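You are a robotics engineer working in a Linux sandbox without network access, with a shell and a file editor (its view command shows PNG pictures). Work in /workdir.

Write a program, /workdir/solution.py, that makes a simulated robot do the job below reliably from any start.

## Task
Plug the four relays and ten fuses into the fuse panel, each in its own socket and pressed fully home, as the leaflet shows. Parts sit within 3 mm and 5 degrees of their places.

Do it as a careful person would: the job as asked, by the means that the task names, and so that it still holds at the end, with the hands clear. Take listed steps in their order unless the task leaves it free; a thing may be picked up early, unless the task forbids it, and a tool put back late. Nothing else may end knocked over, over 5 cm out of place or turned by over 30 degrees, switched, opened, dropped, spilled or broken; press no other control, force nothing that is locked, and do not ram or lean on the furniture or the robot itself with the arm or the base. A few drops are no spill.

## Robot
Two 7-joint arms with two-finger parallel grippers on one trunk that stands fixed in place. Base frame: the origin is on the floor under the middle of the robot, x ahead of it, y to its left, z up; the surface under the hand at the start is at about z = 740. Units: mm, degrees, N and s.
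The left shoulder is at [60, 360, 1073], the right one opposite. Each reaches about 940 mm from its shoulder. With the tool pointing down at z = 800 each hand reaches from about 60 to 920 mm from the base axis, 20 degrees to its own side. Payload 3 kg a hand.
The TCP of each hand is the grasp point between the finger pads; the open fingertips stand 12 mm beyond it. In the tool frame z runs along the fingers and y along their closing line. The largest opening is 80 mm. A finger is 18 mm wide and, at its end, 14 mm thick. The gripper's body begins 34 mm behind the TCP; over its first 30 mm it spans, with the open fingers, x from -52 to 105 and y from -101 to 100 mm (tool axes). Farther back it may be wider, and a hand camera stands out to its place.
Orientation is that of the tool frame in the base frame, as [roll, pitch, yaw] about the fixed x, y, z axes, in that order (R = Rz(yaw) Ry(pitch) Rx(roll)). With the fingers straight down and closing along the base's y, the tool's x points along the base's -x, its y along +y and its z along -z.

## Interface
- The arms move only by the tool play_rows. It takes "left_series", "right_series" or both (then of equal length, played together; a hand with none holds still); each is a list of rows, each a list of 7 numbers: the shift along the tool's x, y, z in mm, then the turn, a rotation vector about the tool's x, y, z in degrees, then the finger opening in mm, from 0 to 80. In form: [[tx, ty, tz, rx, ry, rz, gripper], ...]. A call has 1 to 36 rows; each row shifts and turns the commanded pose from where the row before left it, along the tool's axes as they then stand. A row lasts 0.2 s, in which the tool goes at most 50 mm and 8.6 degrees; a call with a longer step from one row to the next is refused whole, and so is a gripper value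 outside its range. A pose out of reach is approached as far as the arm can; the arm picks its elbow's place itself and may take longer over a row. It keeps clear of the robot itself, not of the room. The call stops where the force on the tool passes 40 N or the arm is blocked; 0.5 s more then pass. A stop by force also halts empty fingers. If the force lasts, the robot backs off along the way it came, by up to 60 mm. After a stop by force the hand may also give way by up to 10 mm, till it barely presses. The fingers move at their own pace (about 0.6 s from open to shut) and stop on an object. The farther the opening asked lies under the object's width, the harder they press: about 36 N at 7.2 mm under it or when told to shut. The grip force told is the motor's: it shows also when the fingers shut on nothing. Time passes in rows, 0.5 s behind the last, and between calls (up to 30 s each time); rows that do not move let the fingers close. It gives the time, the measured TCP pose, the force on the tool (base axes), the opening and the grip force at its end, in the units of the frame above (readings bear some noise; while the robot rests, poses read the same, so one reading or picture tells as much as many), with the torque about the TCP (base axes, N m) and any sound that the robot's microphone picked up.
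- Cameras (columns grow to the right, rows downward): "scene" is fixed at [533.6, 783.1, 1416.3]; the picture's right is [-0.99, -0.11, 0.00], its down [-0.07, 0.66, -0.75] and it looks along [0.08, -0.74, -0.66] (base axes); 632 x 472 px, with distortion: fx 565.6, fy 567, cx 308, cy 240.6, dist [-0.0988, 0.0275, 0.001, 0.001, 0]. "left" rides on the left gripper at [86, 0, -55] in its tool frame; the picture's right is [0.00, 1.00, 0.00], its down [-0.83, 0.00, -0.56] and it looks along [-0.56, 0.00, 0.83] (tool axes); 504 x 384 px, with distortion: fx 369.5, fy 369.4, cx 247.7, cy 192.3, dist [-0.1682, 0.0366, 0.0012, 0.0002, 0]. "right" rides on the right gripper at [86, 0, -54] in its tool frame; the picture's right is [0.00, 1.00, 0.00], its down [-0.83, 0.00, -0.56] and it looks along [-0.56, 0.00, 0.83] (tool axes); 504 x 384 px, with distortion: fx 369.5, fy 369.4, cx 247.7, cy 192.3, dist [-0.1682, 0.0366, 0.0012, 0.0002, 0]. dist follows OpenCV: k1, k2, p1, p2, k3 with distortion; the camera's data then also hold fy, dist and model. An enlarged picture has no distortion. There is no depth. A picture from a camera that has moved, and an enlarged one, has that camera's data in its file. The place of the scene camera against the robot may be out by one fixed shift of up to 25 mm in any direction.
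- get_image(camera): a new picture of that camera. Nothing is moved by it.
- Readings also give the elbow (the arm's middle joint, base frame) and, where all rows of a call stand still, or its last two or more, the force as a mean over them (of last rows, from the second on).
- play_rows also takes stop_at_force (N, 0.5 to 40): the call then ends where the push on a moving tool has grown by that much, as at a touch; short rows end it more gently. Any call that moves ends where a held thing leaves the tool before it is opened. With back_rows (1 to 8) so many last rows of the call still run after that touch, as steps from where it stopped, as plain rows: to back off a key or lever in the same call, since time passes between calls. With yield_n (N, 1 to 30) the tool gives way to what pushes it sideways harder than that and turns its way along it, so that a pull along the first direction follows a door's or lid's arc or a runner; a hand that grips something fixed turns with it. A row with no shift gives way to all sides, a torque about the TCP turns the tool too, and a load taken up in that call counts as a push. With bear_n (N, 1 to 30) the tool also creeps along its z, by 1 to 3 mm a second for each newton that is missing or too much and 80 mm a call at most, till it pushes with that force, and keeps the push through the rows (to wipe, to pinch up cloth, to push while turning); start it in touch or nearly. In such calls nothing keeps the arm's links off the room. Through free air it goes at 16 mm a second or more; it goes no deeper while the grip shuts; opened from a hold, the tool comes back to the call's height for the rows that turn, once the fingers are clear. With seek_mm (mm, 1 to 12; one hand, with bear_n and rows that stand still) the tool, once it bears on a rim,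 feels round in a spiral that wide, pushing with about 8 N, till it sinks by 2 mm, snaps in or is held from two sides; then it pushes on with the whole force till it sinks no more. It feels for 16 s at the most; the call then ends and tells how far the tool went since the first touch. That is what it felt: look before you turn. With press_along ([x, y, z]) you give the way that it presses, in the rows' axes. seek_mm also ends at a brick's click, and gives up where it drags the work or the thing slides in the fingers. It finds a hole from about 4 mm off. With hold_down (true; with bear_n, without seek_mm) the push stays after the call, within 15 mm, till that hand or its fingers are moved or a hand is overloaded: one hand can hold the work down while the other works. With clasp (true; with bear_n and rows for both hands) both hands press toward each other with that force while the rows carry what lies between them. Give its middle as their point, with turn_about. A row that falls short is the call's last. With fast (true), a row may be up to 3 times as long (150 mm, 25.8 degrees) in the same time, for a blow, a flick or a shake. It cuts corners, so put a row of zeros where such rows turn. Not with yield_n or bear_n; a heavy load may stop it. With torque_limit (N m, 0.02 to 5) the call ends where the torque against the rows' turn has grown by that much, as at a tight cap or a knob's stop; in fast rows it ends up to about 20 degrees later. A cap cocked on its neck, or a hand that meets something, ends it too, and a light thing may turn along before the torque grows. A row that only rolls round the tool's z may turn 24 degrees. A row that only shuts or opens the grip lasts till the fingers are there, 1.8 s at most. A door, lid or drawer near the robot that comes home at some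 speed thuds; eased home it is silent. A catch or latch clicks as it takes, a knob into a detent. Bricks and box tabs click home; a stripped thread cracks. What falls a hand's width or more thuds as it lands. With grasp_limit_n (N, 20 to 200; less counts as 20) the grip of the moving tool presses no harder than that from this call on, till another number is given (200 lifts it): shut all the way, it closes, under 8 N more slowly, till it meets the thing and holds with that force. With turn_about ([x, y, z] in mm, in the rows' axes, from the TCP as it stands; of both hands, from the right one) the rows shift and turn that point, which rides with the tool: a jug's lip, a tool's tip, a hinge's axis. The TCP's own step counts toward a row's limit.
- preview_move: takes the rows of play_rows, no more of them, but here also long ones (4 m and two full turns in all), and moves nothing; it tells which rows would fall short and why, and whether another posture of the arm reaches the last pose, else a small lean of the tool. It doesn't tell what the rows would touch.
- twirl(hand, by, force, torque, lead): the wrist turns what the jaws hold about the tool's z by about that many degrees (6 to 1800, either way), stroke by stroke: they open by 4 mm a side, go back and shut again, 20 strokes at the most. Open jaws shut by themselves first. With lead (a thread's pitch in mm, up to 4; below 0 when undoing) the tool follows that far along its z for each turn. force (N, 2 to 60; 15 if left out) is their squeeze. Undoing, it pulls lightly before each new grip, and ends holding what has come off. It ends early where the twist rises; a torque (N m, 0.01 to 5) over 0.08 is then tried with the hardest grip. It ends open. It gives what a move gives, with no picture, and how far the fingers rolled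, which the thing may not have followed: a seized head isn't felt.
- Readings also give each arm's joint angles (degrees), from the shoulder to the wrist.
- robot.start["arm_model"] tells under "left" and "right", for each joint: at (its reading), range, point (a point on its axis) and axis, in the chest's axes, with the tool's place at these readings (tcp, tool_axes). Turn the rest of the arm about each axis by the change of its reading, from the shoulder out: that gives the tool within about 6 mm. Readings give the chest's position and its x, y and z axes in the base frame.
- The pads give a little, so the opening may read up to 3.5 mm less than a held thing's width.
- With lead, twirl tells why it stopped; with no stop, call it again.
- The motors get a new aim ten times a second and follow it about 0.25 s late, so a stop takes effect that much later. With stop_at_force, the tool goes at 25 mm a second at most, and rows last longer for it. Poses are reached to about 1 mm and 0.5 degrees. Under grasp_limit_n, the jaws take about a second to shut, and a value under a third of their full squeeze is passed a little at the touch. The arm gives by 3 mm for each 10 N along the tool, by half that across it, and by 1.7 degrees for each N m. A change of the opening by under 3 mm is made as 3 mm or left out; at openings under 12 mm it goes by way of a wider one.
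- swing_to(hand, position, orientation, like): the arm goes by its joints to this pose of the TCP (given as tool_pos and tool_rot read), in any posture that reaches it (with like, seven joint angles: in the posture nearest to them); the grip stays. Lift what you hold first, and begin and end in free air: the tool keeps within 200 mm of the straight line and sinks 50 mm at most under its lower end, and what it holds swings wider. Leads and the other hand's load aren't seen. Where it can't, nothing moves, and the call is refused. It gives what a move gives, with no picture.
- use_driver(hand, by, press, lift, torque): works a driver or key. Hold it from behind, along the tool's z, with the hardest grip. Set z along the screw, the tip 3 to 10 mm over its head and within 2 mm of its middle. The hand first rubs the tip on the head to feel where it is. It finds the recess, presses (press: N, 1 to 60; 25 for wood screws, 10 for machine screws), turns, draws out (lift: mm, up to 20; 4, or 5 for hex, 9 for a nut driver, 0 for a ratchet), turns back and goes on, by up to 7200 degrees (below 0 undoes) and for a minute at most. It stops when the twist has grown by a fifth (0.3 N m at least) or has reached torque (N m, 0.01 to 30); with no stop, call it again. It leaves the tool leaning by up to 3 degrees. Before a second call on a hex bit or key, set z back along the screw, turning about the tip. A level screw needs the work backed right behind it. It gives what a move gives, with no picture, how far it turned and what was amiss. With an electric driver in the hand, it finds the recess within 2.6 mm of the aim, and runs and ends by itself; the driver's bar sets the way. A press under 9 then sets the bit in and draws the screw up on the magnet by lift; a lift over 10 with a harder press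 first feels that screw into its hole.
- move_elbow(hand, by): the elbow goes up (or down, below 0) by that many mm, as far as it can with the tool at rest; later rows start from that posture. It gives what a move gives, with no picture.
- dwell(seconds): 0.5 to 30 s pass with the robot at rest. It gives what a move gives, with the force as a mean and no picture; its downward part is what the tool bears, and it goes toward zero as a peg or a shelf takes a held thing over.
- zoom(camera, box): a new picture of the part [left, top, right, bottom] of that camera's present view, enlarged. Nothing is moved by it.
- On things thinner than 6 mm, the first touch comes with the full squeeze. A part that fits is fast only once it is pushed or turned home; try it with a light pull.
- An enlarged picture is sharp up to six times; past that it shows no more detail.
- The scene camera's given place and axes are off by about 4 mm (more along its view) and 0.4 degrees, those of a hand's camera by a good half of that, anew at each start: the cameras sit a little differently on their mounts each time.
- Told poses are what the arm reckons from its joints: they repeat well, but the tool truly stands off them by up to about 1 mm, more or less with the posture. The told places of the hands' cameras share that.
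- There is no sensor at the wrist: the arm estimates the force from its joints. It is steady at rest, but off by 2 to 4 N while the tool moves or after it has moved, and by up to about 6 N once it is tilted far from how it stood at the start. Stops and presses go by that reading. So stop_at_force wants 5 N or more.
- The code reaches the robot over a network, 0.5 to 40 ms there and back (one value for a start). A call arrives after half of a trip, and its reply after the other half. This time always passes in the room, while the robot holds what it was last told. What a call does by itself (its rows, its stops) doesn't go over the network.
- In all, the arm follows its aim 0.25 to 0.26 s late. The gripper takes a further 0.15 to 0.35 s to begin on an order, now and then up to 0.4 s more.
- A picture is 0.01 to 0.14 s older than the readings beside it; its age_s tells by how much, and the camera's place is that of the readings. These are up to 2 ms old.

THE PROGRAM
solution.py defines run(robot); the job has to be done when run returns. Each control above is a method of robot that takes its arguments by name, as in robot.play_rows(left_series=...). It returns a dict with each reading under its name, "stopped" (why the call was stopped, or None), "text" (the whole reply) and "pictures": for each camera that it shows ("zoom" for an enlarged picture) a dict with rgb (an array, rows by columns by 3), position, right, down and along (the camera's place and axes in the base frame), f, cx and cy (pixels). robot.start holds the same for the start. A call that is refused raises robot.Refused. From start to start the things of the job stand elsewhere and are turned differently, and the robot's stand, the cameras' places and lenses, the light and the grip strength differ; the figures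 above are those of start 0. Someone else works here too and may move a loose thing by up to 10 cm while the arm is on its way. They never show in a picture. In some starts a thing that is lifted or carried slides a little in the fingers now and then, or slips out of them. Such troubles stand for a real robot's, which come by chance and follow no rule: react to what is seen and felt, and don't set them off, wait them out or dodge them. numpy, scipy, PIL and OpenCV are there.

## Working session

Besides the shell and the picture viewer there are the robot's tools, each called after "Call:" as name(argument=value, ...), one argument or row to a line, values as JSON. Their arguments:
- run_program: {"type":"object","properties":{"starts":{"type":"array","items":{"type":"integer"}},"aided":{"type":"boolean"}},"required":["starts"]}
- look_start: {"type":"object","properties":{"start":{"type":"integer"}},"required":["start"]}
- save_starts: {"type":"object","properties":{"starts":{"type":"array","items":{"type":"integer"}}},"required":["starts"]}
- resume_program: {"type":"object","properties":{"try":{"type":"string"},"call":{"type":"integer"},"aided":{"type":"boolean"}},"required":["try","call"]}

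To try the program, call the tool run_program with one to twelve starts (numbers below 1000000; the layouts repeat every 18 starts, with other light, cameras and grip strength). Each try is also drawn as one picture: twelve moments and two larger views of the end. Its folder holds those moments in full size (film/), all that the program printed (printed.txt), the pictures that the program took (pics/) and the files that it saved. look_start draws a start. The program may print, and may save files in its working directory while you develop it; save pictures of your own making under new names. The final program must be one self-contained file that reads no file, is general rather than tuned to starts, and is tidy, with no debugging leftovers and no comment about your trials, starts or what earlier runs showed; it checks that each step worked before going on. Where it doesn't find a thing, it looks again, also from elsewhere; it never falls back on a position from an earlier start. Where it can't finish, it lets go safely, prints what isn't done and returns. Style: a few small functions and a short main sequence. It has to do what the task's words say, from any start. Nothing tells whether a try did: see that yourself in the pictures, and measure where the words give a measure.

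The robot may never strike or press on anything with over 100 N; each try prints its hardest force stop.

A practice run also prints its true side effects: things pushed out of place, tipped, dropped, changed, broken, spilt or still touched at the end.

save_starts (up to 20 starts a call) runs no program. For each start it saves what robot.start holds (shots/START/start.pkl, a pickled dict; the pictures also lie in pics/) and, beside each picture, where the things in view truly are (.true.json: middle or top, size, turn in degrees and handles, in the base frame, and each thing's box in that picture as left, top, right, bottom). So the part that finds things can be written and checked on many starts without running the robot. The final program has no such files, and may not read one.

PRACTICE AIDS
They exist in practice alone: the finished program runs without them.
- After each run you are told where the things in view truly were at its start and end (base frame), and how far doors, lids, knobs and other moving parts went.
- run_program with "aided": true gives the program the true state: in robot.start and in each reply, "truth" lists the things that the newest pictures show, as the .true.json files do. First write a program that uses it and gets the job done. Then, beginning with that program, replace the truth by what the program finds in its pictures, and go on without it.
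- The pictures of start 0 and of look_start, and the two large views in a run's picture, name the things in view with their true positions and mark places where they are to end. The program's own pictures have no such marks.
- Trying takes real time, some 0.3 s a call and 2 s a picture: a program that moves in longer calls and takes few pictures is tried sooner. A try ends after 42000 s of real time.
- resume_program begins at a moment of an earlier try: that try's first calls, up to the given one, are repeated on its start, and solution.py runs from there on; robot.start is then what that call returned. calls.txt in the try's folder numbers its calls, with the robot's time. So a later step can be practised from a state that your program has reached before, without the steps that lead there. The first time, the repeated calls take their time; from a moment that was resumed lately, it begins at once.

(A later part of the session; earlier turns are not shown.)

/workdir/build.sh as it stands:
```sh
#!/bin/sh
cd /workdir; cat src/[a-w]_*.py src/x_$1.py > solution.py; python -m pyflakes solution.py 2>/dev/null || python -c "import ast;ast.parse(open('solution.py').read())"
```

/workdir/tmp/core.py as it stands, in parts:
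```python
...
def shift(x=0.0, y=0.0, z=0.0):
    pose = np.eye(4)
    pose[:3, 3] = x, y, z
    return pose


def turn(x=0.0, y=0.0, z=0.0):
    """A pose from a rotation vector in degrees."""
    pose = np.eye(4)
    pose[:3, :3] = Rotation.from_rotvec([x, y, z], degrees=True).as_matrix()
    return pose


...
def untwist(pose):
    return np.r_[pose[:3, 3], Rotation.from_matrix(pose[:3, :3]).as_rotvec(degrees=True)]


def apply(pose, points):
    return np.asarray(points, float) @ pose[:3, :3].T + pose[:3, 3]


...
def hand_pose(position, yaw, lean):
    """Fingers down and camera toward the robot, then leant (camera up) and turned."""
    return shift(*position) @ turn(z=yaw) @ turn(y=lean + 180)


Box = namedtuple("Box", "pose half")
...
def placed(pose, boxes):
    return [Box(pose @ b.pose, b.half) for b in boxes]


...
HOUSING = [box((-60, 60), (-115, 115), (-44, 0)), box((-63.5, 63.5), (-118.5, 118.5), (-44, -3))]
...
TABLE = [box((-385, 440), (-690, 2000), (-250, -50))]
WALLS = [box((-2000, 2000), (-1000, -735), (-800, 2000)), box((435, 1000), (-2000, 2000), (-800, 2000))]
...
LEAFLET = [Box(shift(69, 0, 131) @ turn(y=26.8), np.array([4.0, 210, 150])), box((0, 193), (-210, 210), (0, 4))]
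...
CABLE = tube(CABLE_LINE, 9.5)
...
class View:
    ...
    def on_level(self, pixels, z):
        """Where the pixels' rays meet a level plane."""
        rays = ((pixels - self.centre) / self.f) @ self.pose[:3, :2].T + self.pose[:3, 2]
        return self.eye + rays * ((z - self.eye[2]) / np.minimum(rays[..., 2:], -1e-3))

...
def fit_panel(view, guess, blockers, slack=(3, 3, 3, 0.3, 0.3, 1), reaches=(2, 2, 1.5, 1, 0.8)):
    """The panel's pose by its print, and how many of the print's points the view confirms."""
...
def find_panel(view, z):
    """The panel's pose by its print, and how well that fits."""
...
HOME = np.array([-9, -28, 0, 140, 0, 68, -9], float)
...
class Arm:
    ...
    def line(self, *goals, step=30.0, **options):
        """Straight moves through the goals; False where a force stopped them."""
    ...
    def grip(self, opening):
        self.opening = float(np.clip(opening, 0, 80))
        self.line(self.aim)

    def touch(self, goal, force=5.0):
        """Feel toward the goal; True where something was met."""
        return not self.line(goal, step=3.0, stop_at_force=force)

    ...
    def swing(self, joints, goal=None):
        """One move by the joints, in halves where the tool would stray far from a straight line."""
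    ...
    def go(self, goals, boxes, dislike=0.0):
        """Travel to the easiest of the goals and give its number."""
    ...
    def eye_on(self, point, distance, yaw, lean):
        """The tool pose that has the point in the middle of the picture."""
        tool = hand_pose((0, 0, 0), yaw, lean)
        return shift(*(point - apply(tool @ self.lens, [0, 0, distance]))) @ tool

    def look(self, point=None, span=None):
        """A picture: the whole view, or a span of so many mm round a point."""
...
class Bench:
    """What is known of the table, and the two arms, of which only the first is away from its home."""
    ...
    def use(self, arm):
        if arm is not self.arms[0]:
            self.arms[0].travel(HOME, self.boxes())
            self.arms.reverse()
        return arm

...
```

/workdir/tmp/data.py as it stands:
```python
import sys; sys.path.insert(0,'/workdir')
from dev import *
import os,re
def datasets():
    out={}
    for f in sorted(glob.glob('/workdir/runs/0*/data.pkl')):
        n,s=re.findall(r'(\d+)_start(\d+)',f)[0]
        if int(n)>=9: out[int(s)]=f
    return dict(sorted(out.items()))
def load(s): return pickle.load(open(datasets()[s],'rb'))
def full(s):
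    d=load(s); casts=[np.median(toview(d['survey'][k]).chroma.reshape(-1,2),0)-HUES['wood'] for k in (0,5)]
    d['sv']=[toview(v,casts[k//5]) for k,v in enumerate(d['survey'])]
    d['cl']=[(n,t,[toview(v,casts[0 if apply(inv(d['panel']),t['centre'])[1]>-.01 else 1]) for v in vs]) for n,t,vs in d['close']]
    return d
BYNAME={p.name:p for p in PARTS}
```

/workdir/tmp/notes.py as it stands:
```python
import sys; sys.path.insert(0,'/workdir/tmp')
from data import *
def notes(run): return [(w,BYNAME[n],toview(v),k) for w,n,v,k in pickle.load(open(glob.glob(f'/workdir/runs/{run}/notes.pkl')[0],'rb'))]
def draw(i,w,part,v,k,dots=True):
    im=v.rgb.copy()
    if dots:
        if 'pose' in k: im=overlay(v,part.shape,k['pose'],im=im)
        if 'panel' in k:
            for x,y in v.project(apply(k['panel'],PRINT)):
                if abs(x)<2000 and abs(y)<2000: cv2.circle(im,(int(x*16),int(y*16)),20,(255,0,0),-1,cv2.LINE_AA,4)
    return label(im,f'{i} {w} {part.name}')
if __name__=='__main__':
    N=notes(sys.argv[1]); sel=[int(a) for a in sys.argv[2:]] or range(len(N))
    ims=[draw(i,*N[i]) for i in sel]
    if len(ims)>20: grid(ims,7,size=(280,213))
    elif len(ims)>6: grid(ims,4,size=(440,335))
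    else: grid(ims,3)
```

View /workdir/start0/pics/000_scene.png

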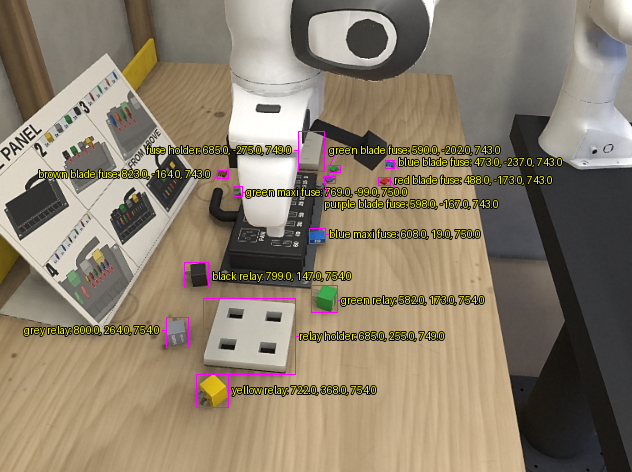

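```bash
cd /workdir; export OMP_NUM_THREADS=1 OPENBLAS_NUM_THREADS=1; cat > tmp/t15.py <<'E'
import sys; sys.path.insert(0,'/workdir/tmp')
from notes import *
for run in ('014_start8','014_start12','014_start15'):
    N=notes(run); print(run)
    for i,(w,part,v,k) in enumerate(N):
        panel=k.get('panel0',k['panel'])
        if w=='pick' and k['pose'][2,3]<785: continue
        bl=placed(k['pose'],part.shape.boxes)
        p,_,_=fit_panel(v,panel,bl,(4,4,.01,.01,.01,.3),(4,4,3,2,1.5,1,.8))
        q,sh,n=fit_panel(v,p,bl,(4,4,4,1.5,1.5,1),(1.5,1,1,.8,.6,.5))
        c=v.on_level(v.centre,panel[2,3])
        d=apply(q@inv(panel),c)-c
        print(i,w,part.name[:12].ljust(12),'flat',apply(p@inv(panel),c)-c,'free',d,untwist(q@inv(panel))[3:],'cam',d@v.pose[:3,:3],round(sh,2),n,'dist',round(norm(c-v.eye)),'f',round(v.f))
E
python tmp/t15.py; grep cal runs/014*/printed.txt | cut -c1-150
```

```text
014_start8
1 pick black relay  flat [-3.66  1.48 -0.  ] free [-2.39  1.37 -1.35] [ 0.22 -0.61 -0.14] cam [-1.37  2.63 -0.77] 1.0 84 dist 188 f 899
2 sight black relay  flat [-0.49  0.99  0.  ] free [-0.54  0.9   0.08] [-0.03  0.03 -0.25] cam [0.54 0.7  0.58] 1.0 21 dist 97 f 822
3 done black relay  flat [-0.22  0.54 -0.  ] free [-0.23  0.79 -0.25] [ 0.16 -0.41 -0.63] cam [0.23 0.39 0.73] 1.0 21 dist 143 f 887
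5 pick green relay  flat [-3.47  1.4  -0.  ] free [-2.2   1.28 -1.33] [ 0.25 -0.62 -0.13] cam [-1.28  2.49 -0.64] 1.0 84 dist 188 f 899
6 sight green relay  flat [-0.64  0.92  0.  ] free [-0.7   0.85  0.08] [-0.09  0.05 -0.27] cam [0.7  0.66 0.54] 1.0 21 dist 97 f 822
7 done green relay  flat [-0.59  0.69 -0.  ] free [-0.76  0.96 -0.24] [ 0.12 -0.38 -0.52] cam [0.75 0.53 0.84] 0.93 30 dist 121 f 812
9 pick blue maxi fu flat [-3.7   1.25 -0.  ] free [-2.25  1.53 -1.52] [ 0.68 -0.6   0.24] cam [-1.53  2.66 -0.55] 1.0 119 dist 182 f 929
10 sight blue maxi fu flat [-0.6   1.31 -0.  ] free [-0.65  1.38  0.09] [-0.37 -0.03 -0.28] cam [0.65 1.05 0.9 ] 1.0 37 dist 97 f 832
11 done blue maxi fu flat [-0.59  0.66 -0.  ] free [-0.61  0.78 -0.19] [-0.28 -0.03 -0.32] cam [0.61 0.44 0.67] 1.0 47 dist 118 f 817
13 pick orange maxi  flat [-3.34  1.26 -0.  ] free [-1.93  1.57 -1.44] [ 0.69 -0.66  0.24] cam [-1.57  2.38 -0.38] 1.0 115 dist 182 f 922
14 sight orange maxi  flat [-0.4   1.41 -0.  ] free [-0.47  1.28  0.32] [-0.54 -0.11 -0.27] cam [0.46 1.13 0.67] 1.0 41 dist 97 f 832
15 done orange maxi  flat [-0.8   1.05 -0.  ] free [-0.79  1.05 -0.06] [-0.25  0.12 -0.21] cam [0.79 0.72 0.77] 1.0 53 dist 119 f 817
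17 pick yellow blade flat [-4.03  1.25 -0.  ] free [-2.32  1.36 -1.79] [ 0.42 -0.57  0.05] cam [-1.36  2.91 -0.4 ] 1.0 141 dist 181 f 952
18 sight yellow blade flat [-0.94  1.25 -0.  ] free [-0.94  0.89  0.39] [-0.24  0.18 -0.09] cam [0.94 0.91 0.34] 0.74 94 dist 90 f 813
19 done yellow blade flat [-0.88  1.85 -0.  ] free [-0.87  1.67  0.25] [-0.23  0.12 -0.27] cam [0.85 1.42 0.93] 0.93 110 dist 125 f 844
21 pick red blade fu flat [-3.7   1.27 -0.  ] free [-1.92  1.26 -1.86] [ 0.3  -0.63 -0.08] cam [-1.26  2.67 -0.08] 0.96 140 dist 182 f 952
22 sight red blade fu flat [-0.95  1.19 -0.  ] free [-0.98  1.04  0.24] [-0.23  0.06 -0.19] cam [0.97 0.93 0.55] 0.9 89 dist 90 f 814
23 done red blade fu flat [-0.97  1.17 -0.  ] free [-0.96  1.23 -0.01] [-0.15  0.16 -0.27] cam [0.96 0.92 0.83] 0.86 111 dist 122 f 832
25 pick green blade  flat [-3.78  1.59 -0.  ] free [-1.98  1.51 -1.87] [ 0.42 -0.68  0.05] cam [-1.51  2.72 -0.09] 0.89 140 dist 181 f 952
26 sight green blade  flat [-1.05  1.1  -0.  ] free [-1.07  1.03  0.12] [-0.15  0.17 -0.18] cam [1.06 0.83 0.64] 0.76 93 dist 92 f 814
27 done green blade  flat [-0.8  0.9 -0. ] free [-0.8   1.25 -0.35] [-0.27  0.12 -0.23] cam [0.8  0.69 1.1 ] 0.71 122 dist 123 f 847
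014_start12
1 pick black relay  flat [-0.96 -0.85 -0.  ] free [-0.85 -0.87 -0.14] [-0.1   0.1  -0.05] cam [ 0.86  0.69 -0.51] 0.58 106 dist 184 f 892
2 sight black relay  flat [-0.71  1.76  0.  ] free [0.08 1.74 0.78] [ 0.21 -0.36 -0.15] cam [-1.75  0.48 -0.61] 1.0 23 dist 98 f 812
3 done black relay  flat [-0.68  1.8   0.  ] free [-0.39  1.98  0.33] [-0.28  0.1   0.18] cam [-1.98  0.51  0.02] 0.73 49 dist 136 f 858
5 sight green relay  flat [ 1.24 -1.95 -0.  ] free [ 1.22 -1.6  -0.13] [ 0.04  0.06 -0.38] cam [-1.22 -0.71 -1.45] 0.85 87 dist 80 f 845
6 done green relay  flat [ 2.22 -2.9  -0.01] free [ 2.02 -2.04 -0.53] [-0.01  0.17 -0.39] cam [-2.03 -1.09 -1.8 ] 0.94 71 dist 197 f 798
8 pick blue maxi fu flat [-1.05  2.09 -0.  ] free [-0.8   2.13 -0.18] [ 0.28 -0.39  0.25] cam [-2.14  0.68 -0.44] 1.0 116 dist 177 f 907
9 sight blue maxi fu flat [-0.96  0.53  0.  ] free [-0.98  1.09  0.03] [-0.88  0.07  0.04] cam [-0.97 -0.77 -0.79] 1.0 24 dist 96 f 822
10 done blue maxi fu flat [-0.75  0.09  0.  ] free [-0.77  0.71  0.44] [-0.08  0.18 -0.07] cam [-0.77 -0.2  -0.81] 1.0 52 dist 121 f 809
12 pick orange maxi  flat [0.5  0.19 0.  ] free [0.09 0.3  0.56] [ 0.66 -0.28  0.11] cam [-0.29 -0.47 -0.33] 0.98 118 dist 181 f 918
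13 sight orange maxi  flat [ 1.05 -0.73  0.  ] free [ 0.99 -1.25  0.49] [-0.14  0.07 -0.36] cam [-0.98 -0.56 -1.22] 1.0 39 dist 94 f 828
14 done orange maxi  flat [ 1.11 -1.22  0.  ] free [ 1.11 -1.52  0.27] [-0.07  0.17 -0.28] cam [-1.1  -0.88 -1.27] 0.96 53 dist 115 f 801
16 pick yellow blade flat [0.08 0.02 0.  ] free [-0.27  0.07  0.42] [ 0.49 -0.22 -0.01] cam [-0.07 -0.12 -0.49] 1.0 139 dist 181 f 949
17 sight yellow blade flat [ 0.97 -0.61  0.  ] free [ 0.96 -1.38  0.58] [-0.03  0.12 -0.3 ] cam [-0.95 -0.58 -1.38] 0.9 86 dist 87 f 817
18 done yellow blade flat [ 1.03 -1.25  0.  ] free [ 1.02 -1.66  0.34] [-0.01  0.18 -0.35] cam [-1.02 -0.86 -1.46] 0.95 133 dist 116 f 808
20 pick red blade fu flat [0.18 0.41 0.  ] free [0.14 0.41 0.12] [ 0.21 -0.36 -0.25] cam [-0.41 -0.18  0.02] 0.95 141 dist 181 f 946
21 sight red blade fu flat [ 0.81 -1.09  0.  ] free [ 0.72 -1.42  0.25] [-0.02  0.06 -0.37] cam [-0.71 -0.85 -1.18] 0.89 81 dist 86 f 816
22 done red blade fu flat [ 0.94 -1.3   0.  ] free [ 0.94 -1.63  0.3 ] [-0.06  0.15 -0.34] cam [-0.93 -0.88 -1.41] 0.93 120 dist 116 f 807
24 pick green blade  flat [-0.04  0.28  0.  ] free [ 0.13  0.27 -0.09] [ 0.15 -0.43 -0.32] cam [-0.27 -0.03  0.15] 0.9 140 dist 181 f 946
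25 sight green blade  flat [ 0.83 -0.99  0.  ] free [ 0.82 -1.31  0.08] [ 0.35  0.26 -0.27] cam [-0.82 -0.89 -0.97] 0.82 79 dist 86 f 815
26 done green blade  flat [ 0.65 -1.09  0.  ] free [ 0.65 -1.37  0.26] [-0.06  0.26 -0.31] cam [-0.65 -0.76 -1.17] 0.8 124 dist 121 f 824
014_start15
1 pick black relay  flat [-2.51 -3.34 -0.  ] free [-1.68 -3.24 -0.88] [ 0.09 -0.33  0.04] cam [ 3.24  1.8  -0.6 ] 1.0 84 dist 182 f 879
2 sight black relay  flat [-1.61 -2.57  0.  ] free [-1.62 -2.88  0.29] [-0.03  0.08 -0.06] cam [ 1.61 -1.86 -2.22] 1.0 21 dist 96 f 796
3 done black relay  flat [-1.3  -2.68 -0.  ] free [-1.3  -2.79  0.19] [ 0.3  -0.4  -0.41] cam [ 1.29 -1.73 -2.21] 1.0 25 dist 133 f 821
6 pick blue maxi fu flat [-2.38 -3.5  -0.  ] free [-1.44 -3.37 -0.98] [ 0.5  -0.33  0.38] cam [ 3.36  1.73 -0.35] 1.0 115 dist 176 f 899
7 sight blue maxi fu flat [-1.61 -2.42  0.  ] free [-1.59 -2.67  0.41] [-0.59  0.07 -0.02] cam [ 1.59 -1.63 -2.14] 1.0 35 dist 95 f 803
8 done blue maxi fu flat [-1.56 -2.68  0.  ] free [-1.52 -3.    0.27] [-0.01  0.39 -0.11] cam [ 1.51 -1.78 -2.44] 0.47 47 dist 131 f 831
10 pick orange maxi  flat [-2.43 -0.4  -0.  ] free [-1.51 -0.37 -1.03] [-0.01 -0.04 -0.04] cam [ 0.37  1.79 -0.36] 0.53 110 dist 175 f 903
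11 sight orange maxi  flat [2.14 5.53 0.  ] free [ 1.94 10.66 -4.38] [-0.62 -0.79  1.4 ] cam [-1.9   4.6  10.58] 0.25 36 dist 107 f 803
12 done orange maxi  flat [-1.45 -2.32  0.  ] free [-1.4  -2.66  0.5 ] [-0.09  0.59 -0.06] cam [ 1.39 -1.8  -2.02] 0.68 65 dist 144 f 918
14 pick yellow blade flat [-2.45 -3.43 -0.  ] free [-1.63 -3.38 -0.84] [ 0.34 -0.3   0.27] cam [ 3.38  1.75 -0.59] 1.0 139 dist 177 f 934
15 sight yellow blade flat [-1.61 -2.64 -0.  ] free [-1.61 -2.88  0.27] [-0.15  0.36 -0.04] cam [ 1.6  -1.89 -2.2 ] 0.67 99 dist 88 f 785
16 done yellow blade flat [-1.54 -2.62 -0.  ] free [-1.53 -2.83  0.29] [-0.25  0.24 -0.05] cam [ 1.51 -1.87 -2.15] 0.94 111 dist 121 f 813
18 pick red blade fu flat [-2.21 -3.45 -0.  ] free [-1.2  -3.47 -1.03] [ 0.05 -0.42  0.02] cam [ 3.47  1.57 -0.14] 0.96 140 dist 176 f 930
19 sight red blade fu flat [-1.39 -2.15  0.  ] free [-1.4  -2.89  0.62] [-0.16  0.15 -0.06] cam [ 1.4  -1.66 -2.44] 0.81 93 dist 88 f 791
20 done red blade fu flat [-1.38 -2.3  -0.  ] free [-1.37 -2.52  0.3 ] [-0.16  0.22 -0.06] cam [ 1.35 -1.73 -1.87] 0.85 106 dist 123 f 831
22 pick green blade  flat [-2.49 -3.59 -0.  ] free [-1.25 -3.68 -1.28] [ 0.02 -0.46 -0.02] cam [ 3.68  1.79 -0.01] 0.9 140 dist 176 f 934
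23 sight green blade  flat [-1.42 -2.34  0.  ] free [-1.39 -2.88  0.47] [-0.13  0.26  0.  ] cam [ 1.39 -1.74 -2.35] 0.75 86 dist 87 f 790
24 done green blade  flat [-1.48 -2.64 -0.  ] free [-1.46 -2.76  0.11] [-0.09  0.24 -0.05] cam [ 1.45 -1.62 -2.25] 0.77 146 dist 123 f 814
runs/014_start12/printed.txt:cal [ 0.73 -1.16 -2.12  0.07 -0.07 -0.09] [585.41  50.54 791.    -0.    -0.    -0.11]
runs/014_start12/printed.txt:cal [-1.54  1.93  0.62  0.09  0.02  0.01] [584.85  50.46 790.26   0.    -0.     0.27]
runs/014_start15/printed.txt:cal [ 1.57  0.66  1.01  0.02 -0.11 -0.  ] [685.28  -1.09 790.2   -0.    -0.    -0.13]
runs/014_start15/printed.txt:cal [-0.97 -1.87  1.39 -0.07  0.16  0.03] [685.16   0.17 790.02  -0.    -0.    -0.03]
runs/014_start15/printed.txt:FAILED green relay Trouble('it is not where it was') Traceback (most recent call last):
runs/014_start8/printed.txt:cal [-1.48 -1.8  -1.65 -0.1   0.08  0.  ] [584.43 101.06 790.18   0.    -0.    -0.11]
runs/014_start8/printed.txt:cal [ 2.04  2.14  0.7   0.15 -0.11  0.04] [584.97 100.   790.5    0.    -0.     0.17]
```

```bash
cd /workdir; for s in 12 15; do echo == $s; grep -E "lean 80|ref|bear|sight|put| touch" runs/014_start$s/printed.txt | cut -c1-150 | head -44; done
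```

```text
== 12
 touch False False [-0.12  0.18  0.04] [0.  0.  1.5]
 put True [ 0.13 -0.37 -0.15] [-0.5  0.9  1.7] 28.0
pick black relay left lean 80.0 moved [-0.88  2.43  0.02] 0.02 0.55 0.8875109
 touch False False [0.34 0.41 0.35] [-2.  -1.1  2.8]
 ref True [-3.25  0.05  1.87] [1.3 0.4 0.3] [-0.25 -0.01 -0.  ]
 sight panel [-0.23  1.84  0.51  0.01 -0.   -0.06] 0.92037463 25 part [-1.41  1.9  -1.34 -0.17  1.89  0.28] 0.22 0.8203056
 bear [ 3.5  -0.65  8.26 -0.29 -0.51  0.2 ] [-0.8  4.4 28.1] None {'stopped': None, 'time': 155.3, 'truth': [{'name': 'black relay', 'centre': [621.0,
 touch False True [-0.69  0.25  2.99] [-0.7  0.9 -0.6]
 ref True [0.24 3.27 0.66] [-0.4  1.   0. ] [-0.19  0.25 -0.  ]
 sight panel [ 1.29 -1.39 -0.12  0.    0.   -0.33] 0.8936727 73 part [ 1.88  0.95 -0.69 -6.34 -0.34 -0.39] 0.17 0.51265335
 bear [ 2.36 -1.54  0.57 -2.09 -0.21 -0.44] [-0.5  3.4  1.2] stopped in row 8 (right hand): the force on the tool passed its limit at 60 N (the readin
 touch True True [ 0.32  0.28 -0.51] [0.4 0.4 0.7]
 put True [ 0.45 -0.19  0.15] [1.1 0.8 2.1] 28.3
pick blue maxi fuse left lean 80.0 moved [-1.11  2.3  -0.01] -0.32 1.59 0.8959049
 touch True True [ 0.77  0.33 -0.8 ] [-1.6 -1.1  1.9]
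 ref True [ 0.46 -3.25  1.22] [ 0.1 -0.2  1.2] [-0.45 -0.26 -0.  ]
 sight panel [-0.97  1.05  0.43 -0.02  0.   -0.01] 0.7754692 30 part [-1.89  1.85 -0.83  0.49  0.05  0.08] 0.75 0.87193286
 bear [ 0.32  0.05 -1.06 -0.2  -0.3  -0.06] [-8.5  5.3 29.7] None {'stopped': None, 'time': 312.5, 'heard': 'snap', 'stops so far': '1, the hardest at
 touch True True [-0.2  -0.18  0.01] [0.3 0.4 1.1]
 put True [ 0.38 -0.07 -0.07] [0.2 0.5 1.5] 33.2
pick orange maxi fuse right lean 80.0 moved [0.18 0.29 0.05] 0.26 1.81 0.88697135
 touch True True [ 0.15  0.08 -0.86] [-0.8  1.2  0. ]
 ref True [-0.32 -3.79 -0.19] [-1.2  1.   0.7] [-0.28 -0.29 -0.  ]
 sight panel [ 0.9  -1.19  0.29 -0.02  0.01 -0.23] 0.9698851 43 part [-0.95  2.37  0.47  0.96 -0.22 -0.19] 0.6 0.81796443
 bear [-0.55  0.95 -0.4  -0.26  0.12  0.09] [-12.6 -10.5  29.9] None {'stopped': None, 'time': 379.7, 'heard': 'snap', 'stops so far': '1, the hardest
 touch True True [ 0.05  0.05 -0.2 ] [-1.   0.7  1.6]
 put True [0.02 0.07 0.14] [0.1 0.5 1. ] 17.8
pick yellow blade fuse right lean 80.0 moved [1.27 0.09 0.02] -0.31 1.55 0.9471063
 touch True True [-0.05 -0.   -0.83] [0.2 1.6 0.3]
 ref True [-0.13 -3.71  0.03] [-0.6  1.3  0.1] [-0.12 -0.21 -0.  ]
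 sight panel [ 1.21 -1.34  0.47  0.02  0.01 -0.22] 0.94338787 82 part [-1.04  2.16  0.42  4.03 -0.07 -0.01] 1.0 0.886455
 bear [-0.47 -3.85 -0.14 -0.75  0.58  0.34] [-8.3 -0.1 29.6] None {'stopped': None, 'time': 491.3, 'stops so far': '1, the hardest at 60 N', 'truth': 
 touch True True [-0.16  0.04 -0.18] [-0.7  0.9  1.5]
 put True [0.01 0.08 0.01] [0.  0.7 1.7] 17.8
pick red blade fuse right lean 80.0 moved [-0.1   0.32  0.02] 0.18 1.56 0.95576733
 touch True True [ 0.32 -0.75 -0.73] [-0.8  0.7  1.1]
 ref True [-0.03 -3.49 -0.32] [-0.1  0.9  2.2] [-0.05 -0.02 -0.  ]
 sight panel [ 1.05 -1.34  0.12  0.01  0.01 -0.19] 0.87695885 85 part [-1.02  2.01  0.43  3.33 -0.09 -0.04] 0.88 0.8629716
 bear [-0.82 -4.37  0.59 -0.67  0.35  0.28] [-9.   1.8 29.1] None {'stopped': None, 'time': 553.2, 'stops so far': '1, the hardest at 60 N', 'truth': 
 touch True True [ 0.1   0.19 -0.28] [-1.2  0.2  1.6]
 put True [-0.18  0.4   0.02] [-0.6  0.2  1. ] 17.8
pick green blade fuse right lean 80.0 moved [-0.28  0.29  0.02] -0.33 1.48 0.9403857
 touch True True [ 0.49  0.06 -0.83] [-0.6 -0.1 -0.3]
 ref True [-0.26 -3.59  0.26] [-0.3 -0.2  0.6] [-0.24 -0.12 -0.  ]
== 15
 touch False False [-0.15  0.41  0.24] [ 1.2 -0.6  0.1]
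 put False [ 0.27 -0.27 -0.41] [ 2.4 -1.1  2. ] 28.1
pick black relay right lean 80.0 moved [-2.05 -3.42 -0.02] -0.18 0.68 0.87607265
 touch False False [ 0.66 -0.53  0.63] [-1.1 -2.8 -0.4]
 ref True [0.12 3.46 3.05] [ 0.5 -2.8  2.1] [-0.16  0.1  -0.  ]
 sight panel [-1.59 -2.75  0.17  0.    0.    0.01] 0.84615386 26 part [-1.25 -3.88 -2.84 -4.12 -0.04 -0.03] 0.48 0.9479781
 bear [ 2.02  0.41 11.18 -0.13 -0.62 -0.1 ] [-8.  -7.9 29.8] None {'stopped': None, 'time': 156.7, 'truth': [{'name': 'black relay', 'centre': [721.0,
 touch True True [-0.85 -0.56 -0.47] [ 1.  -0.7  1.3]
 put False [ 0.31 -0.04 -0.05] [ 0.9 -1.7  4.3] 28.1
pick blue maxi fuse right lean 80.0 moved [-1.63 -2.58 -0.05] -0.1 1.66 0.9370429
 touch True False [ 0.52 -0.88 -0.92] [-1.2 -2.9  2. ]
 ref True [-0.62 -2.94  2.61] [ 0.1 -2.9  1.7] [-0.65  0.5  -0.  ]
 sight panel [-1.64 -2.37 -0.02 -0.02  0.   -0.03] 0.875 40 part [ 1.03  2.17 -2.7   5.17  0.78  0.1 ] 0.68 0.808569
 bear [-0.49 -0.73 11.29 -0.55  0.37 -0.03] [-11.1  -9.1  29.6] None {'stopped': None, 'time': 291.9, 'truth': [{'name': 'black relay', 'centre': [721
 touch False False [-0.44  0.47  0.43] [-0.3 -2.7  1.5]
 put False [ 0.03 -0.64 -0.05] [-0.3 -1.8  5. ] 28.1
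pick orange maxi fuse right lean 80.0 moved [ 0.59 -0.17 -0.03] 0.69 1.5 0.9135907
 touch True True [ 0.47 -0.22 -0.84] [-1.8 -3.3 -0.6]
 ref True [-0.23 -3.8  10.79] [-0.4 -1.5  1.3] [-0.23 -0.28 -0.  ]
 sight panel [-1.41 -1.78 -0.01 -0.   -0.01  0.  ] 0.37280646 46 part [  0.87  -0.58 -10.71  -6.     0.57   0.02] -0.03 0.4236928
 bear [-1.78 -2.07 12.23 -0.41  0.51 -0.1 ] [-5.9 -4.3 30.2] None {'stopped': None, 'time': 353.9, 'truth': [{'name': 'black relay', 'centre': [721.0,
 touch True True [ 0.5  -0.28 -0.39] [ 0.1 -2.   3.1]
 put False [ 0.65 -0.48 -0.13] [-0.5 -1.4  4. ] 18.0
pick yellow blade fuse right lean 80.0 moved [-1.13 -2.57 -0.02] -0.08 1.36 0.9143838
 touch True False [ 0.5  -0.67 -1.05] [-3.8 -3.6  3.3]
 ref True [-0.5  -3.3   3.65] [-0.8 -1.8  1.3] [-0.45  0.23 -0.  ]
 sight panel [-1.25  1.34 -0.83 -0.07  0.   -0.19] 0.0 0 part [ 1.27  0.45 -4.38 -0.47  0.47  0.05] 0.83 0.8812069
 bear [-0.52 -3.92  2.67 -0.64  0.66  0.42] [-7.5  0.6 29.5] None {'stopped': None, 'time': 470.2, 'truth': [{'name': 'black relay', 'centre': [721.0,
 touch True True [-0.25 -0.35 -2.1 ] [0.9 0.2 1.2]
 put True [0.51 0.08 1.21] [1.8 0.  0.3] 18.0
pick red blade fuse right lean 80.0 moved [-1.9  -2.83 -0.02] 0.07 1.39 0.9481881
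 touch True False [ 0.21  0.06 -0.95] [-4.1 -3.2  1.9]
 ref True [ 0.15 -3.4   2.75] [-0.9 -2.1  1.6] [ 0.11  0.13 -0.  ]
 sight panel [-1.33 -2.46  0.18 -0.03  0.01 -0.05] 0.8608767 87 part [ 0.87  1.58 -2.53 -3.14  0.39  0.08] 0.76 0.8163711
 bear [-0.74 -3.68  3.14 -0.68  0.64  0.27] [-9.9 -2.1 29.5] None {'stopped': None, 'time': 537.9, 'truth': [{'name': 'black relay', 'centre': [721.0,
 touch True False [-0.06  0.28 -0.4 ] [-1.8 -3.   4.8]
 put True [-0.03  0.51 -0.22] [ 0.1 -1.7  1.5] 18.4
pick green blade fuse right lean 80.0 moved [-2.25 -3.49 -0.03] -0.24 1.43 0.9248816
 touch True True [ 0.7  -0.87 -1.04] [-2.3 -2.4 -0.4]
 ref True [-0.03 -2.98  2.73] [-1.4 -2.2  1.8] [-0.11  0.52 -0.  ]
 sight panel [-1.38 -2.47  0.06 -0.03  0.01 -0.01] 0.7639689 85 part [ 0.71  2.28 -2.61  7.71  0.31 -0.1 ] 0.66 0.80753595
 bear [-0.87 -0.68  3.44 -0.62  0.42  0.32] [-9.7 -4.8 30. ] None {'stopped': None, 'time': 606.7, 'truth': [{'name': 'black relay', 'centre': [721.0,
```

```bash
cd /workdir; export OMP_NUM_THREADS=1 OPENBLAS_NUM_THREADS=1; cat > tmp/t16.py <<'E'
import sys; sys.path.insert(0,'/workdir/tmp')
from notes import *
for run in ('014_start8','014_start12','014_start15'):
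    N=notes(run); print(run)
    for i,(w,part,v,k) in enumerate(N):
        if w!='sight': continue
        print(i,part.name[:12].ljust(12),'told in tool',untwist(inv(k['arm'])@v.told),'tool-arm',untwist(inv(k['arm'])@v.tool),'mount',untwist(inv(v.told)@v.pose)[:3], 'yaw',np.round(k['arm'][:3,0],1))
E
python tmp/t16.py; ls runs/014_start15/pics | head -20; cat runs/014_start15/pics/$(ls runs/014_start15/pics | grep json | sed -n 5p)
```

```text
014_start8
2 black relay  told in tool [ 85.3    0.59 -53.52 -26.81 -26.88  87.06] tool-arm [-1.21  0.15  0.06  0.12 -0.01 -0.08] mount [-1.48 -1.8  -1.65] yaw [ 0.  -1.  -0.2]
6 green relay  told in tool [ 85.34   0.55 -53.5  -26.87 -26.88  87.07] tool-arm [-1.21  0.12  0.03  0.08 -0.05 -0.06] mount [-1.48 -1.8  -1.65] yaw [ 0.  -1.  -0.2]
10 blue maxi fu told in tool [ 85.26   0.81 -53.55 -26.8  -26.9   87.09] tool-arm [-1.25  0.28  0.03  0.13 -0.01 -0.03] mount [-1.48 -1.8  -1.65] yaw [ 0.  -1.  -0.2]
14 orange maxi  told in tool [ 85.28   0.46 -53.62 -26.82 -26.96  87.07] tool-arm [-1.28 -0.08 -0.12  0.15 -0.07 -0.04] mount [-1.48 -1.8  -1.65] yaw [ 0.  -1.  -0.2]
18 yellow blade told in tool [ 85.3    0.77 -53.7  -26.76 -26.9   87.1 ] tool-arm [-1.18  0.23 -0.08  0.15  0.01 -0.03] mount [-1.48 -1.8  -1.65] yaw [-0.  -1.  -0.2]
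22 red blade fu told in tool [ 85.14   0.88 -53.64 -26.75 -26.88  87.08] tool-arm [-1.33  0.36  0.    0.15  0.03 -0.05] mount [-1.48 -1.8  -1.65] yaw [ 0.  -1.  -0.2]
26 green blade  told in tool [ 85.24   0.88 -53.49 -26.83 -26.87  87.09] tool-arm [-1.27  0.43  0.1   0.09 -0.01 -0.05] mount [-1.48 -1.8  -1.65] yaw [ 0.  -1.  -0.2]
014_start12
2 black relay  told in tool [ 84.87  -0.83 -54.26 -26.82 -26.82  87.01] tool-arm [-1.42 -1.93  0.    0.   -0.09 -0.04] mount [-1.54  1.93  0.62] yaw [ 1.   0.  -0.2]
5 green relay  told in tool [ 85.62  -1.17 -53.47 -26.83 -26.79  87.12] tool-arm [ 1.02 -1.13  0.23 -0.03 -0.1   0.06] mount [ 0.73 -1.16 -2.12] yaw [ 0.  -0.8 -0.6]
9 blue maxi fu told in tool [ 86.57  -0.62 -54.47 -26.76 -26.8   87.01] tool-arm [ 0.33 -1.73 -0.13  0.02 -0.04 -0.04] mount [-1.54  1.93  0.62] yaw [-0.   1.  -0.2]
13 orange maxi  told in tool [ 85.91  -1.02 -53.37 -26.91 -26.74  87.12] tool-arm [ 1.29 -0.88  0.3  -0.1  -0.12  0.04] mount [ 0.73 -1.16 -2.12] yaw [ 0.  -1.  -0.2]
17 yellow blade told in tool [ 85.68  -1.14 -53.86 -26.85 -26.77  87.05] tool-arm [ 1.07 -1.   -0.18 -0.03 -0.11 -0.01] mount [ 0.73 -1.16 -2.12] yaw [ 0.  -1.  -0.2]
21 red blade fu told in tool [ 85.7   -1.12 -53.6  -26.88 -26.72  87.12] tool-arm [ 1.11 -0.97  0.12 -0.1  -0.09  0.03] mount [ 0.73 -1.16 -2.12] yaw [ 0.  -1.  -0.2]
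25 green blade  told in tool [ 85.93  -1.18 -53.61 -26.86 -26.71  87.04] tool-arm [ 1.35 -0.96  0.12 -0.07 -0.08 -0.04] mount [ 0.73 -1.16 -2.12] yaw [ 0.  -1.  -0.2]
014_start15
2 black relay  told in tool [ 87.36  -0.03 -53.55 -26.76 -26.76  87.12] tool-arm [ 1.82  1.36 -0.32 -0.09 -0.05 -0.  ] mount [1.57 0.66 1.01] yaw [ 0.  -1.  -0.2]
7 blue maxi fu told in tool [ 87.25   0.05 -53.2  -26.79 -26.75  87.11] tool-arm [ 1.7   1.49  0.02 -0.12 -0.05 -0.02] mount [1.57 0.66 1.01] yaw [ 0.  -1.  -0.2]
11 orange maxi  told in tool [ 87.36  -0.09 -53.55 -26.78 -26.72  87.05] tool-arm [ 1.83  1.43 -0.31 -0.1  -0.04 -0.08] mount [1.57 0.66 1.01] yaw [-0.  -1.  -0.2]
15 yellow blade told in tool [ 87.31   0.21 -53.24 -26.78 -26.73  87.13] tool-arm [ 1.78  1.64  0.01 -0.13 -0.03 -0.01] mount [1.57 0.66 1.01] yaw [ 0.  -1.  -0.2]
19 red blade fu told in tool [ 87.22  -0.35 -53.56 -26.79 -26.71  87.06] tool-arm [ 1.69  1.17 -0.32 -0.12 -0.03 -0.07] mount [1.57 0.66 1.01] yaw [ 0.  -1.  -0.2]
23 green blade  told in tool [ 87.07  -0.27 -53.5  -26.84 -26.76  87.14] tool-arm [ 1.48  1.16 -0.34 -0.15 -0.09  0.01] mount [1.57 0.66 1.01] yaw [ 0.  -1.  -0.2]
000_left.json
000_left.png
000_right.json
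000_right.png
000_scene.json
000_scene.png
003_zoom.json
003_zoom.png
011_zoom.json
011_zoom.png
013_zoom.json
013_zoom.png
016_zoom.json
016_zoom.png
017_zoom.json
017_zoom.png
019_zoom.json
019_zoom.png
028_zoom.json
028_zoom.png
{"position": [591.1, -32.0, 1000.3], "right": [-0.0033, 1.0, -0.0018], "down": [0.913, 0.0037, 0.4081], "along": [0.4081, -0.0003, -0.913], "f": 484.2, "cx": 250.8, "cy": 191.5, "age_s": 0.023}
```

```bash
cd /workdir; cat > src/x_cal.py <<'E'

import pickle
def keep(v):
    d=dict(v.__dict__); [d.pop(k) for k in ('tone','chroma','light')]; d['fingers']=[tuple(b) for b in d['fingers']]; return d
def run(robot):
    np.set_printoptions(precision=2,suppress=True,linewidth=200)
    bench=Bench(robot); bench.arms[1].swing(HOME)
    a=bench.arms[0]; out={}
    a.go([a.eye_on(np.array([660,20,790.]),350,0,12)],[])
    v=a.look(); panel,sc=find_panel(v,790)
    bench.panel=panel=shift(*panel[:3,3])@turn(z=untwist(panel)[5])
    bench.fixed=boxes=placed(panel,HOUSING+TABLE+CABLE+WALLS)+placed(panel@shift(170,0,-50),[Box(LEAFLET[0].pose,np.array([4.,400,150]))])
    for a in list(bench.arms):
        bench.use(a); rec=out[a.hand]=dict(views=[],lens=a.lens,start=None)
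        a.go([hand_pose(apply(panel,[-30,a.side*30,12+14]),0,0)],boxes)
        a.grip(20)
        t=a.touch(shift(z=-28)@a.aim)
        rec['z']=panel[2,3]=a.pose[2,3]-12
        a.opening=80.
        a.line(shift(z=50)@a.pose)
        rec['fingers']=(a.pose,a.width,keep(a.look(a.pose[:3,3],110)))
        for yaw,lean,dist in ((0,25,230),(-60,10,230),(50,0,230),(90,0,200),(90,-10,135),(-90,0,200),(180,34,220),(180,80,190)):
            p=apply(panel,[-24*(dist<200),0,0])
            try:
                a.go([a.eye_on(p,dist,yaw,lean)],boxes); v=a.look(p,170)
                rec['views'].append((a.pose,a.joints,keep(v)))
            except (Trouble,robot.Refused) as e: print(a.hand,yaw,lean,e)
    out['panel']=panel
    pickle.dump(out,open('cal.pkl','wb'))
E
./build.sh cal
```

```text
(no output)
```

Call:
run_program(
  starts=[8,12,15,2],
)

```text
start 8: the program ran to its end; ended at 56 s after 44 calls; force stops 0; side effects: none; picture: runs/015_start8/film.png
truly, at the start (base frame, mm): black relay middle [580.0, 471.0, 754.0], turned 147.0 degrees; green relay middle [390.0, 239.0, 754.0], turned 24.0 degrees; grey relay middle [719.0, 278.0, 754.0], turned 79.0 degrees; yellow relay middle [690.0, 479.0, 754.0], turned -63.0 degrees; blue maxi fuse middle [706.0, -67.0, 744.0], turned 175.0 degrees; orange maxi fuse middle [743.0, -167.0, 744.0], turned -8.0 degrees; green maxi fuse middle [648.0, -290.0, 744.0], turned -157.0 degrees; red maxi fuse middle [452.0, -292.0, 744.0], turned 101.0 degrees; yellow blade fuse middle [666.0, -147.0, 743.0], turned 166.0 degrees; red blade fuse middle [392.0, -83.0, 743.0], turned -104.0 degrees; green blade fuse middle [459.0, -220.0, 743.0], turned -84.0 degrees; brown blade fuse middle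 [459.0, -49.0, 743.0], turned 66.0 degrees; purple blade fuse middle [417.0, 50.0, 743.0], turned -146.0 degrees; fuse holder middle [585.0, -175.0, 749.0], turned -90.0 degrees; relay holder middle [585.0, 355.0, 749.0], turned -90.0 degrees; leaflet middle [860.0, 213.0, 873.0], turned -89.0 degrees
truly, at the end (base frame, mm): black relay middle [580.0, 471.0, 754.0], turned 147.0 degrees; green relay middle [390.0, 239.0, 754.0], turned 24.0 degrees; grey relay middle [719.0, 278.0, 754.0], turned 79.0 degrees; yellow relay middle [690.0, 479.0, 754.0], turned -63.0 degrees; blue maxi fuse middle [706.0, -67.0, 744.0], turned 175.0 degrees; orange maxi fuse middle [743.0, -167.0, 744.0], turned -8.0 degrees; green maxi fuse middle [648.0, -290.0, 744.0], turned -157.0 degrees; red maxi fuse middle [452.0, -292.0, 744.0], turned 101.0 degrees; yellow blade fuse middle [666.0, -147.0, 743.0], turned 166.0 degrees; green blade fuse middle [459.0, -220.0, 743.0], turned -84.0 degrees; blue blade fuse middle [577.0, -291.0, 743.0], turned 66.0 degrees; purple blade fuse middle [417.0, 50.0, 743.0], turned -146.0 degrees; relay holder middle [585.0, 355.0, 749.0], turned -90.0 degrees; fuse holder middle [585.0, -175.0, 749.0], turned -90.0 degrees; leaflet middle [860.0, 213.0, 873.0], turned -89.0 degrees
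right -90 0 out of reach

start 12: the program ran to its end; ended at 59 s after 44 calls; force stops 0; side effects: none; picture: runs/015_start12/film.png
truly, at the start (base frame, mm): black relay middle [488.0, 289.0, 754.0], turned -84.0 degrees; green relay middle [496.0, 34.0, 758.0], turned 180.0 degrees; grey relay middle [695.0, 233.0, 754.0], turned -25.0 degrees; yellow relay middle [493.0, 398.0, 754.0], turned -128.0 degrees; blue maxi fuse middle [344.0, -94.0, 744.0], turned -70.0 degrees; orange maxi fuse middle [707.0, -94.0, 744.0], turned -84.0 degrees; green maxi fuse middle [468.0, -141.0, 744.0], turned -23.0 degrees; red maxi fuse middle [735.0, -225.0, 744.0], turned 114.0 degrees; yellow blade fuse middle [459.0, -227.0, 743.0], turned 118.0 degrees; red blade fuse middle [688.0, -374.0, 743.0], turned 176.0 degrees; green blade fuse middle [765.0, -292.0, 743.0], turned 17.0 degrees; brown blade fuse middle [511.0, -74.0, 749.0], turned -179.0 degrees; blue blade fuse middle [443.0, 28.0, 743.0], turned 137.0 degrees; purple blade fuse middle [694.0, 96.0, 743.0], turned 173.0 degrees; fuse holder middle [585.0, -225.0, 749.0], turned -90.0 degrees; relay holder middle [585.0, 305.0, 749.0], turned -90.0 degrees
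truly, at the end (base frame, mm): black relay middle [488.0, 289.0, 754.0], turned -84.0 degrees; green relay middle [496.0, 34.0, 758.0], turned 180.0 degrees; grey relay middle [695.0, 233.0, 754.0], turned -25.0 degrees; yellow relay middle [493.0, 398.0, 754.0], turned -128.0 degrees; blue maxi fuse middle [344.0, -94.0, 744.0], turned -70.0 degrees; orange maxi fuse middle [707.0, -94.0, 744.0], turned -84.0 degrees; green maxi fuse middle [468.0, -141.0, 744.0], turned -23.0 degrees; red maxi fuse middle [735.0, -225.0, 744.0], turned 114.0 degrees; yellow blade fuse middle [459.0, -227.0, 743.0], turned 118.0 degrees; red blade fuse middle [688.0, -374.0, 743.0], turned 176.0 degrees; green blade fuse middle [765.0, -292.0, 743.0], turned 17.0 degrees; brown blade fuse middle [511.0, -74.0, 749.0], turned -179.0 degrees; purple blade fuse middle [694.0, 96.0, 743.0], turned 173.0 degrees; relay holder middle [585.0, 305.0, 749.0], turned -90.0 degrees; fuse holder middle [585.0, -225.0, 749.0], turned -90.0 degrees; leaflet middle [845.0, 37.0, 873.0], turned -90.0 degrees
right -90 0 out of reach

start 15: the program ran to its end; ended at 61 s after 40 calls; force stops 0; side effects: none; picture: runs/015_start15/film.png
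truly, at the start (base frame, mm): black relay middle [531.0, 356.0, 754.0], turned -16.0 degrees; green relay middle [544.0, 122.0, 754.0], turned 120.0 degrees; grey relay middle [583.0, 196.0, 754.0], turned -75.0 degrees; yellow relay middle [843.0, 323.0, 754.0], turned -105.0 degrees; blue maxi fuse middle [530.0, -191.0, 744.0], turned 1.0 degrees; orange maxi fuse middle [528.0, 27.0, 744.0], turned 75.0 degrees; green maxi fuse middle [564.0, -297.0, 744.0], turned -12.0 degrees; red maxi fuse middle [860.0, -264.0, 744.0], turned 44.0 degrees; yellow blade fuse middle [797.0, -231.0, 743.0], turned 79.0 degrees; red blade fuse middle [610.0, 86.0, 749.0], turned 178.0 degrees; green blade fuse middle [794.0, -99.0, 743.0], turned -96.0 degrees; brown blade fuse middle [638.0, -389.0, 743.0], turned 169.0 degrees; blue blade fuse middle [494.0, -31.0, 743.0], turned 151.0 degrees; purple blade fuse middle [560.0, -77.0, 743.0], turned 76.0 degrees; fuse holder middle [685.0, -275.0, 749.0], turned -90.0 degrees; relay holder middle [685.0, 255.0, 749.0], turned -90.0 degrees
truly, at the end (base frame, mm): black relay middle [531.0, 356.0, 754.0], turned -16.0 degrees; green relay middle [544.0, 122.0, 754.0], turned 120.0 degrees; grey relay middle [583.0, 196.0, 754.0], turned -75.0 degrees; yellow relay middle [843.0, 323.0, 754.0], turned -105.0 degrees; blue maxi fuse middle [530.0, -191.0, 744.0], turned 1.0 degrees; orange maxi fuse middle [528.0, 27.0, 744.0], turned 75.0 degrees; green maxi fuse middle [564.0, -297.0, 744.0], turned -12.0 degrees; red maxi fuse middle [860.0, -264.0, 744.0], turned 44.0 degrees; yellow blade fuse middle [797.0, -231.0, 743.0], turned 79.0 degrees; red blade fuse middle [610.0, 86.0, 749.0], turned 178.0 degrees;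 green blade fuse middle [794.0, -99.0, 743.0], turned -96.0 degrees; brown blade fuse middle [638.0, -389.0, 743.0], turned 169.0 degrees; purple blade fuse middle [560.0, -77.0, 743.0], turned 76.0 degrees; relay holder middle [685.0, 255.0, 749.0], turned -90.0 degrees; fuse holder middle [685.0, -275.0, 749.0], turned -90.0 degrees; leaflet middle [937.0, 27.0, 873.0], turned -88.0 degrees
right 0 25 out of reach
left 0 25 out of reach
left 90 -10 out of reach

start 2: the program ran to its end; ended at 62 s after 42 calls; force stops 0; side effects: none; picture: runs/015_start2/film.png
truly, at the start (base frame, mm): black relay middle [708.0, 122.0, 754.0], turned -118.0 degrees; green relay middle [542.0, 109.0, 757.0], turned 90.0 degrees; grey relay middle [692.0, 60.0, 754.0], turned 133.0 degrees; yellow relay middle [612.0, 117.0, 754.0], turned 93.0 degrees; blue maxi fuse middle [396.0, -299.0, 744.0], turned 135.0 degrees; orange maxi fuse middle [692.0, -302.0, 744.0], turned -69.0 degrees; green maxi fuse middle [787.0, -266.0, 744.0], turned -54.0 degrees; red maxi fuse middle [725.0, -241.0, 744.0], turned 21.0 degrees; yellow blade fuse middle [467.0, -91.0, 743.0], turned 111.0 degrees; red blade fuse middle [332.0, -358.0, 743.0], turned -107.0 degrees; green blade fuse middle [625.0, -416.0, 743.0], turned 115.0 degrees; brown blade fuse middle [442.0, -178.0, 743.0], turned -115.0 degrees; blue blade fuse middle [729.0, -427.0, 743.0], turned -36.0 degrees; purple blade fuse middle [556.0, -207.0, 743.0], turned 154.0 degrees; relay holder middle [585.0, 205.0, 749.0], turned -90.0 degrees; fuse holder middle [585.0, -325.0, 749.0], turned -90.0 degrees
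truly, at the end (base frame, mm): black relay middle [708.0, 122.0, 754.0], turned -118.0 degrees; green relay middle [542.0, 109.0, 757.0], turned 90.0 degrees; grey relay middle [692.0, 60.0, 754.0], turned 133.0 degrees; yellow relay middle [612.0, 117.0, 754.0], turned 93.0 degrees; blue maxi fuse middle [396.0, -299.0, 744.0], turned 135.0 degrees; orange maxi fuse middle [692.0, -302.0, 744.0], turned -69.0 degrees; green maxi fuse middle [787.0, -266.0, 744.0], turned -54.0 degrees; red maxi fuse middle [725.0, -241.0, 744.0], turned 21.0 degrees; yellow blade fuse middle [467.0, -91.0, 743.0], turned 111.0 degrees; red blade fuse middle [332.0, -358.0, 743.0], turned -107.0 degrees; green blade fuse middle [625.0, -416.0, 743.0], turned 115.0 degrees; brown blade fuse middle [442.0, -178.0, 743.0], turned -115.0 degrees; blue blade fuse middle [729.0, -427.0, 743.0], turned -36.0 degrees; purple blade fuse middle [556.0, -207.0, 743.0], turned 154.0 degrees; relay holder middle [585.0, 205.0, 749.0], turned -90.0 degrees; fuse holder middle [585.0, -325.0, 749.0], turned -90.0 degrees
left 90 0 out of reach
left 90 -10 out of reach
```

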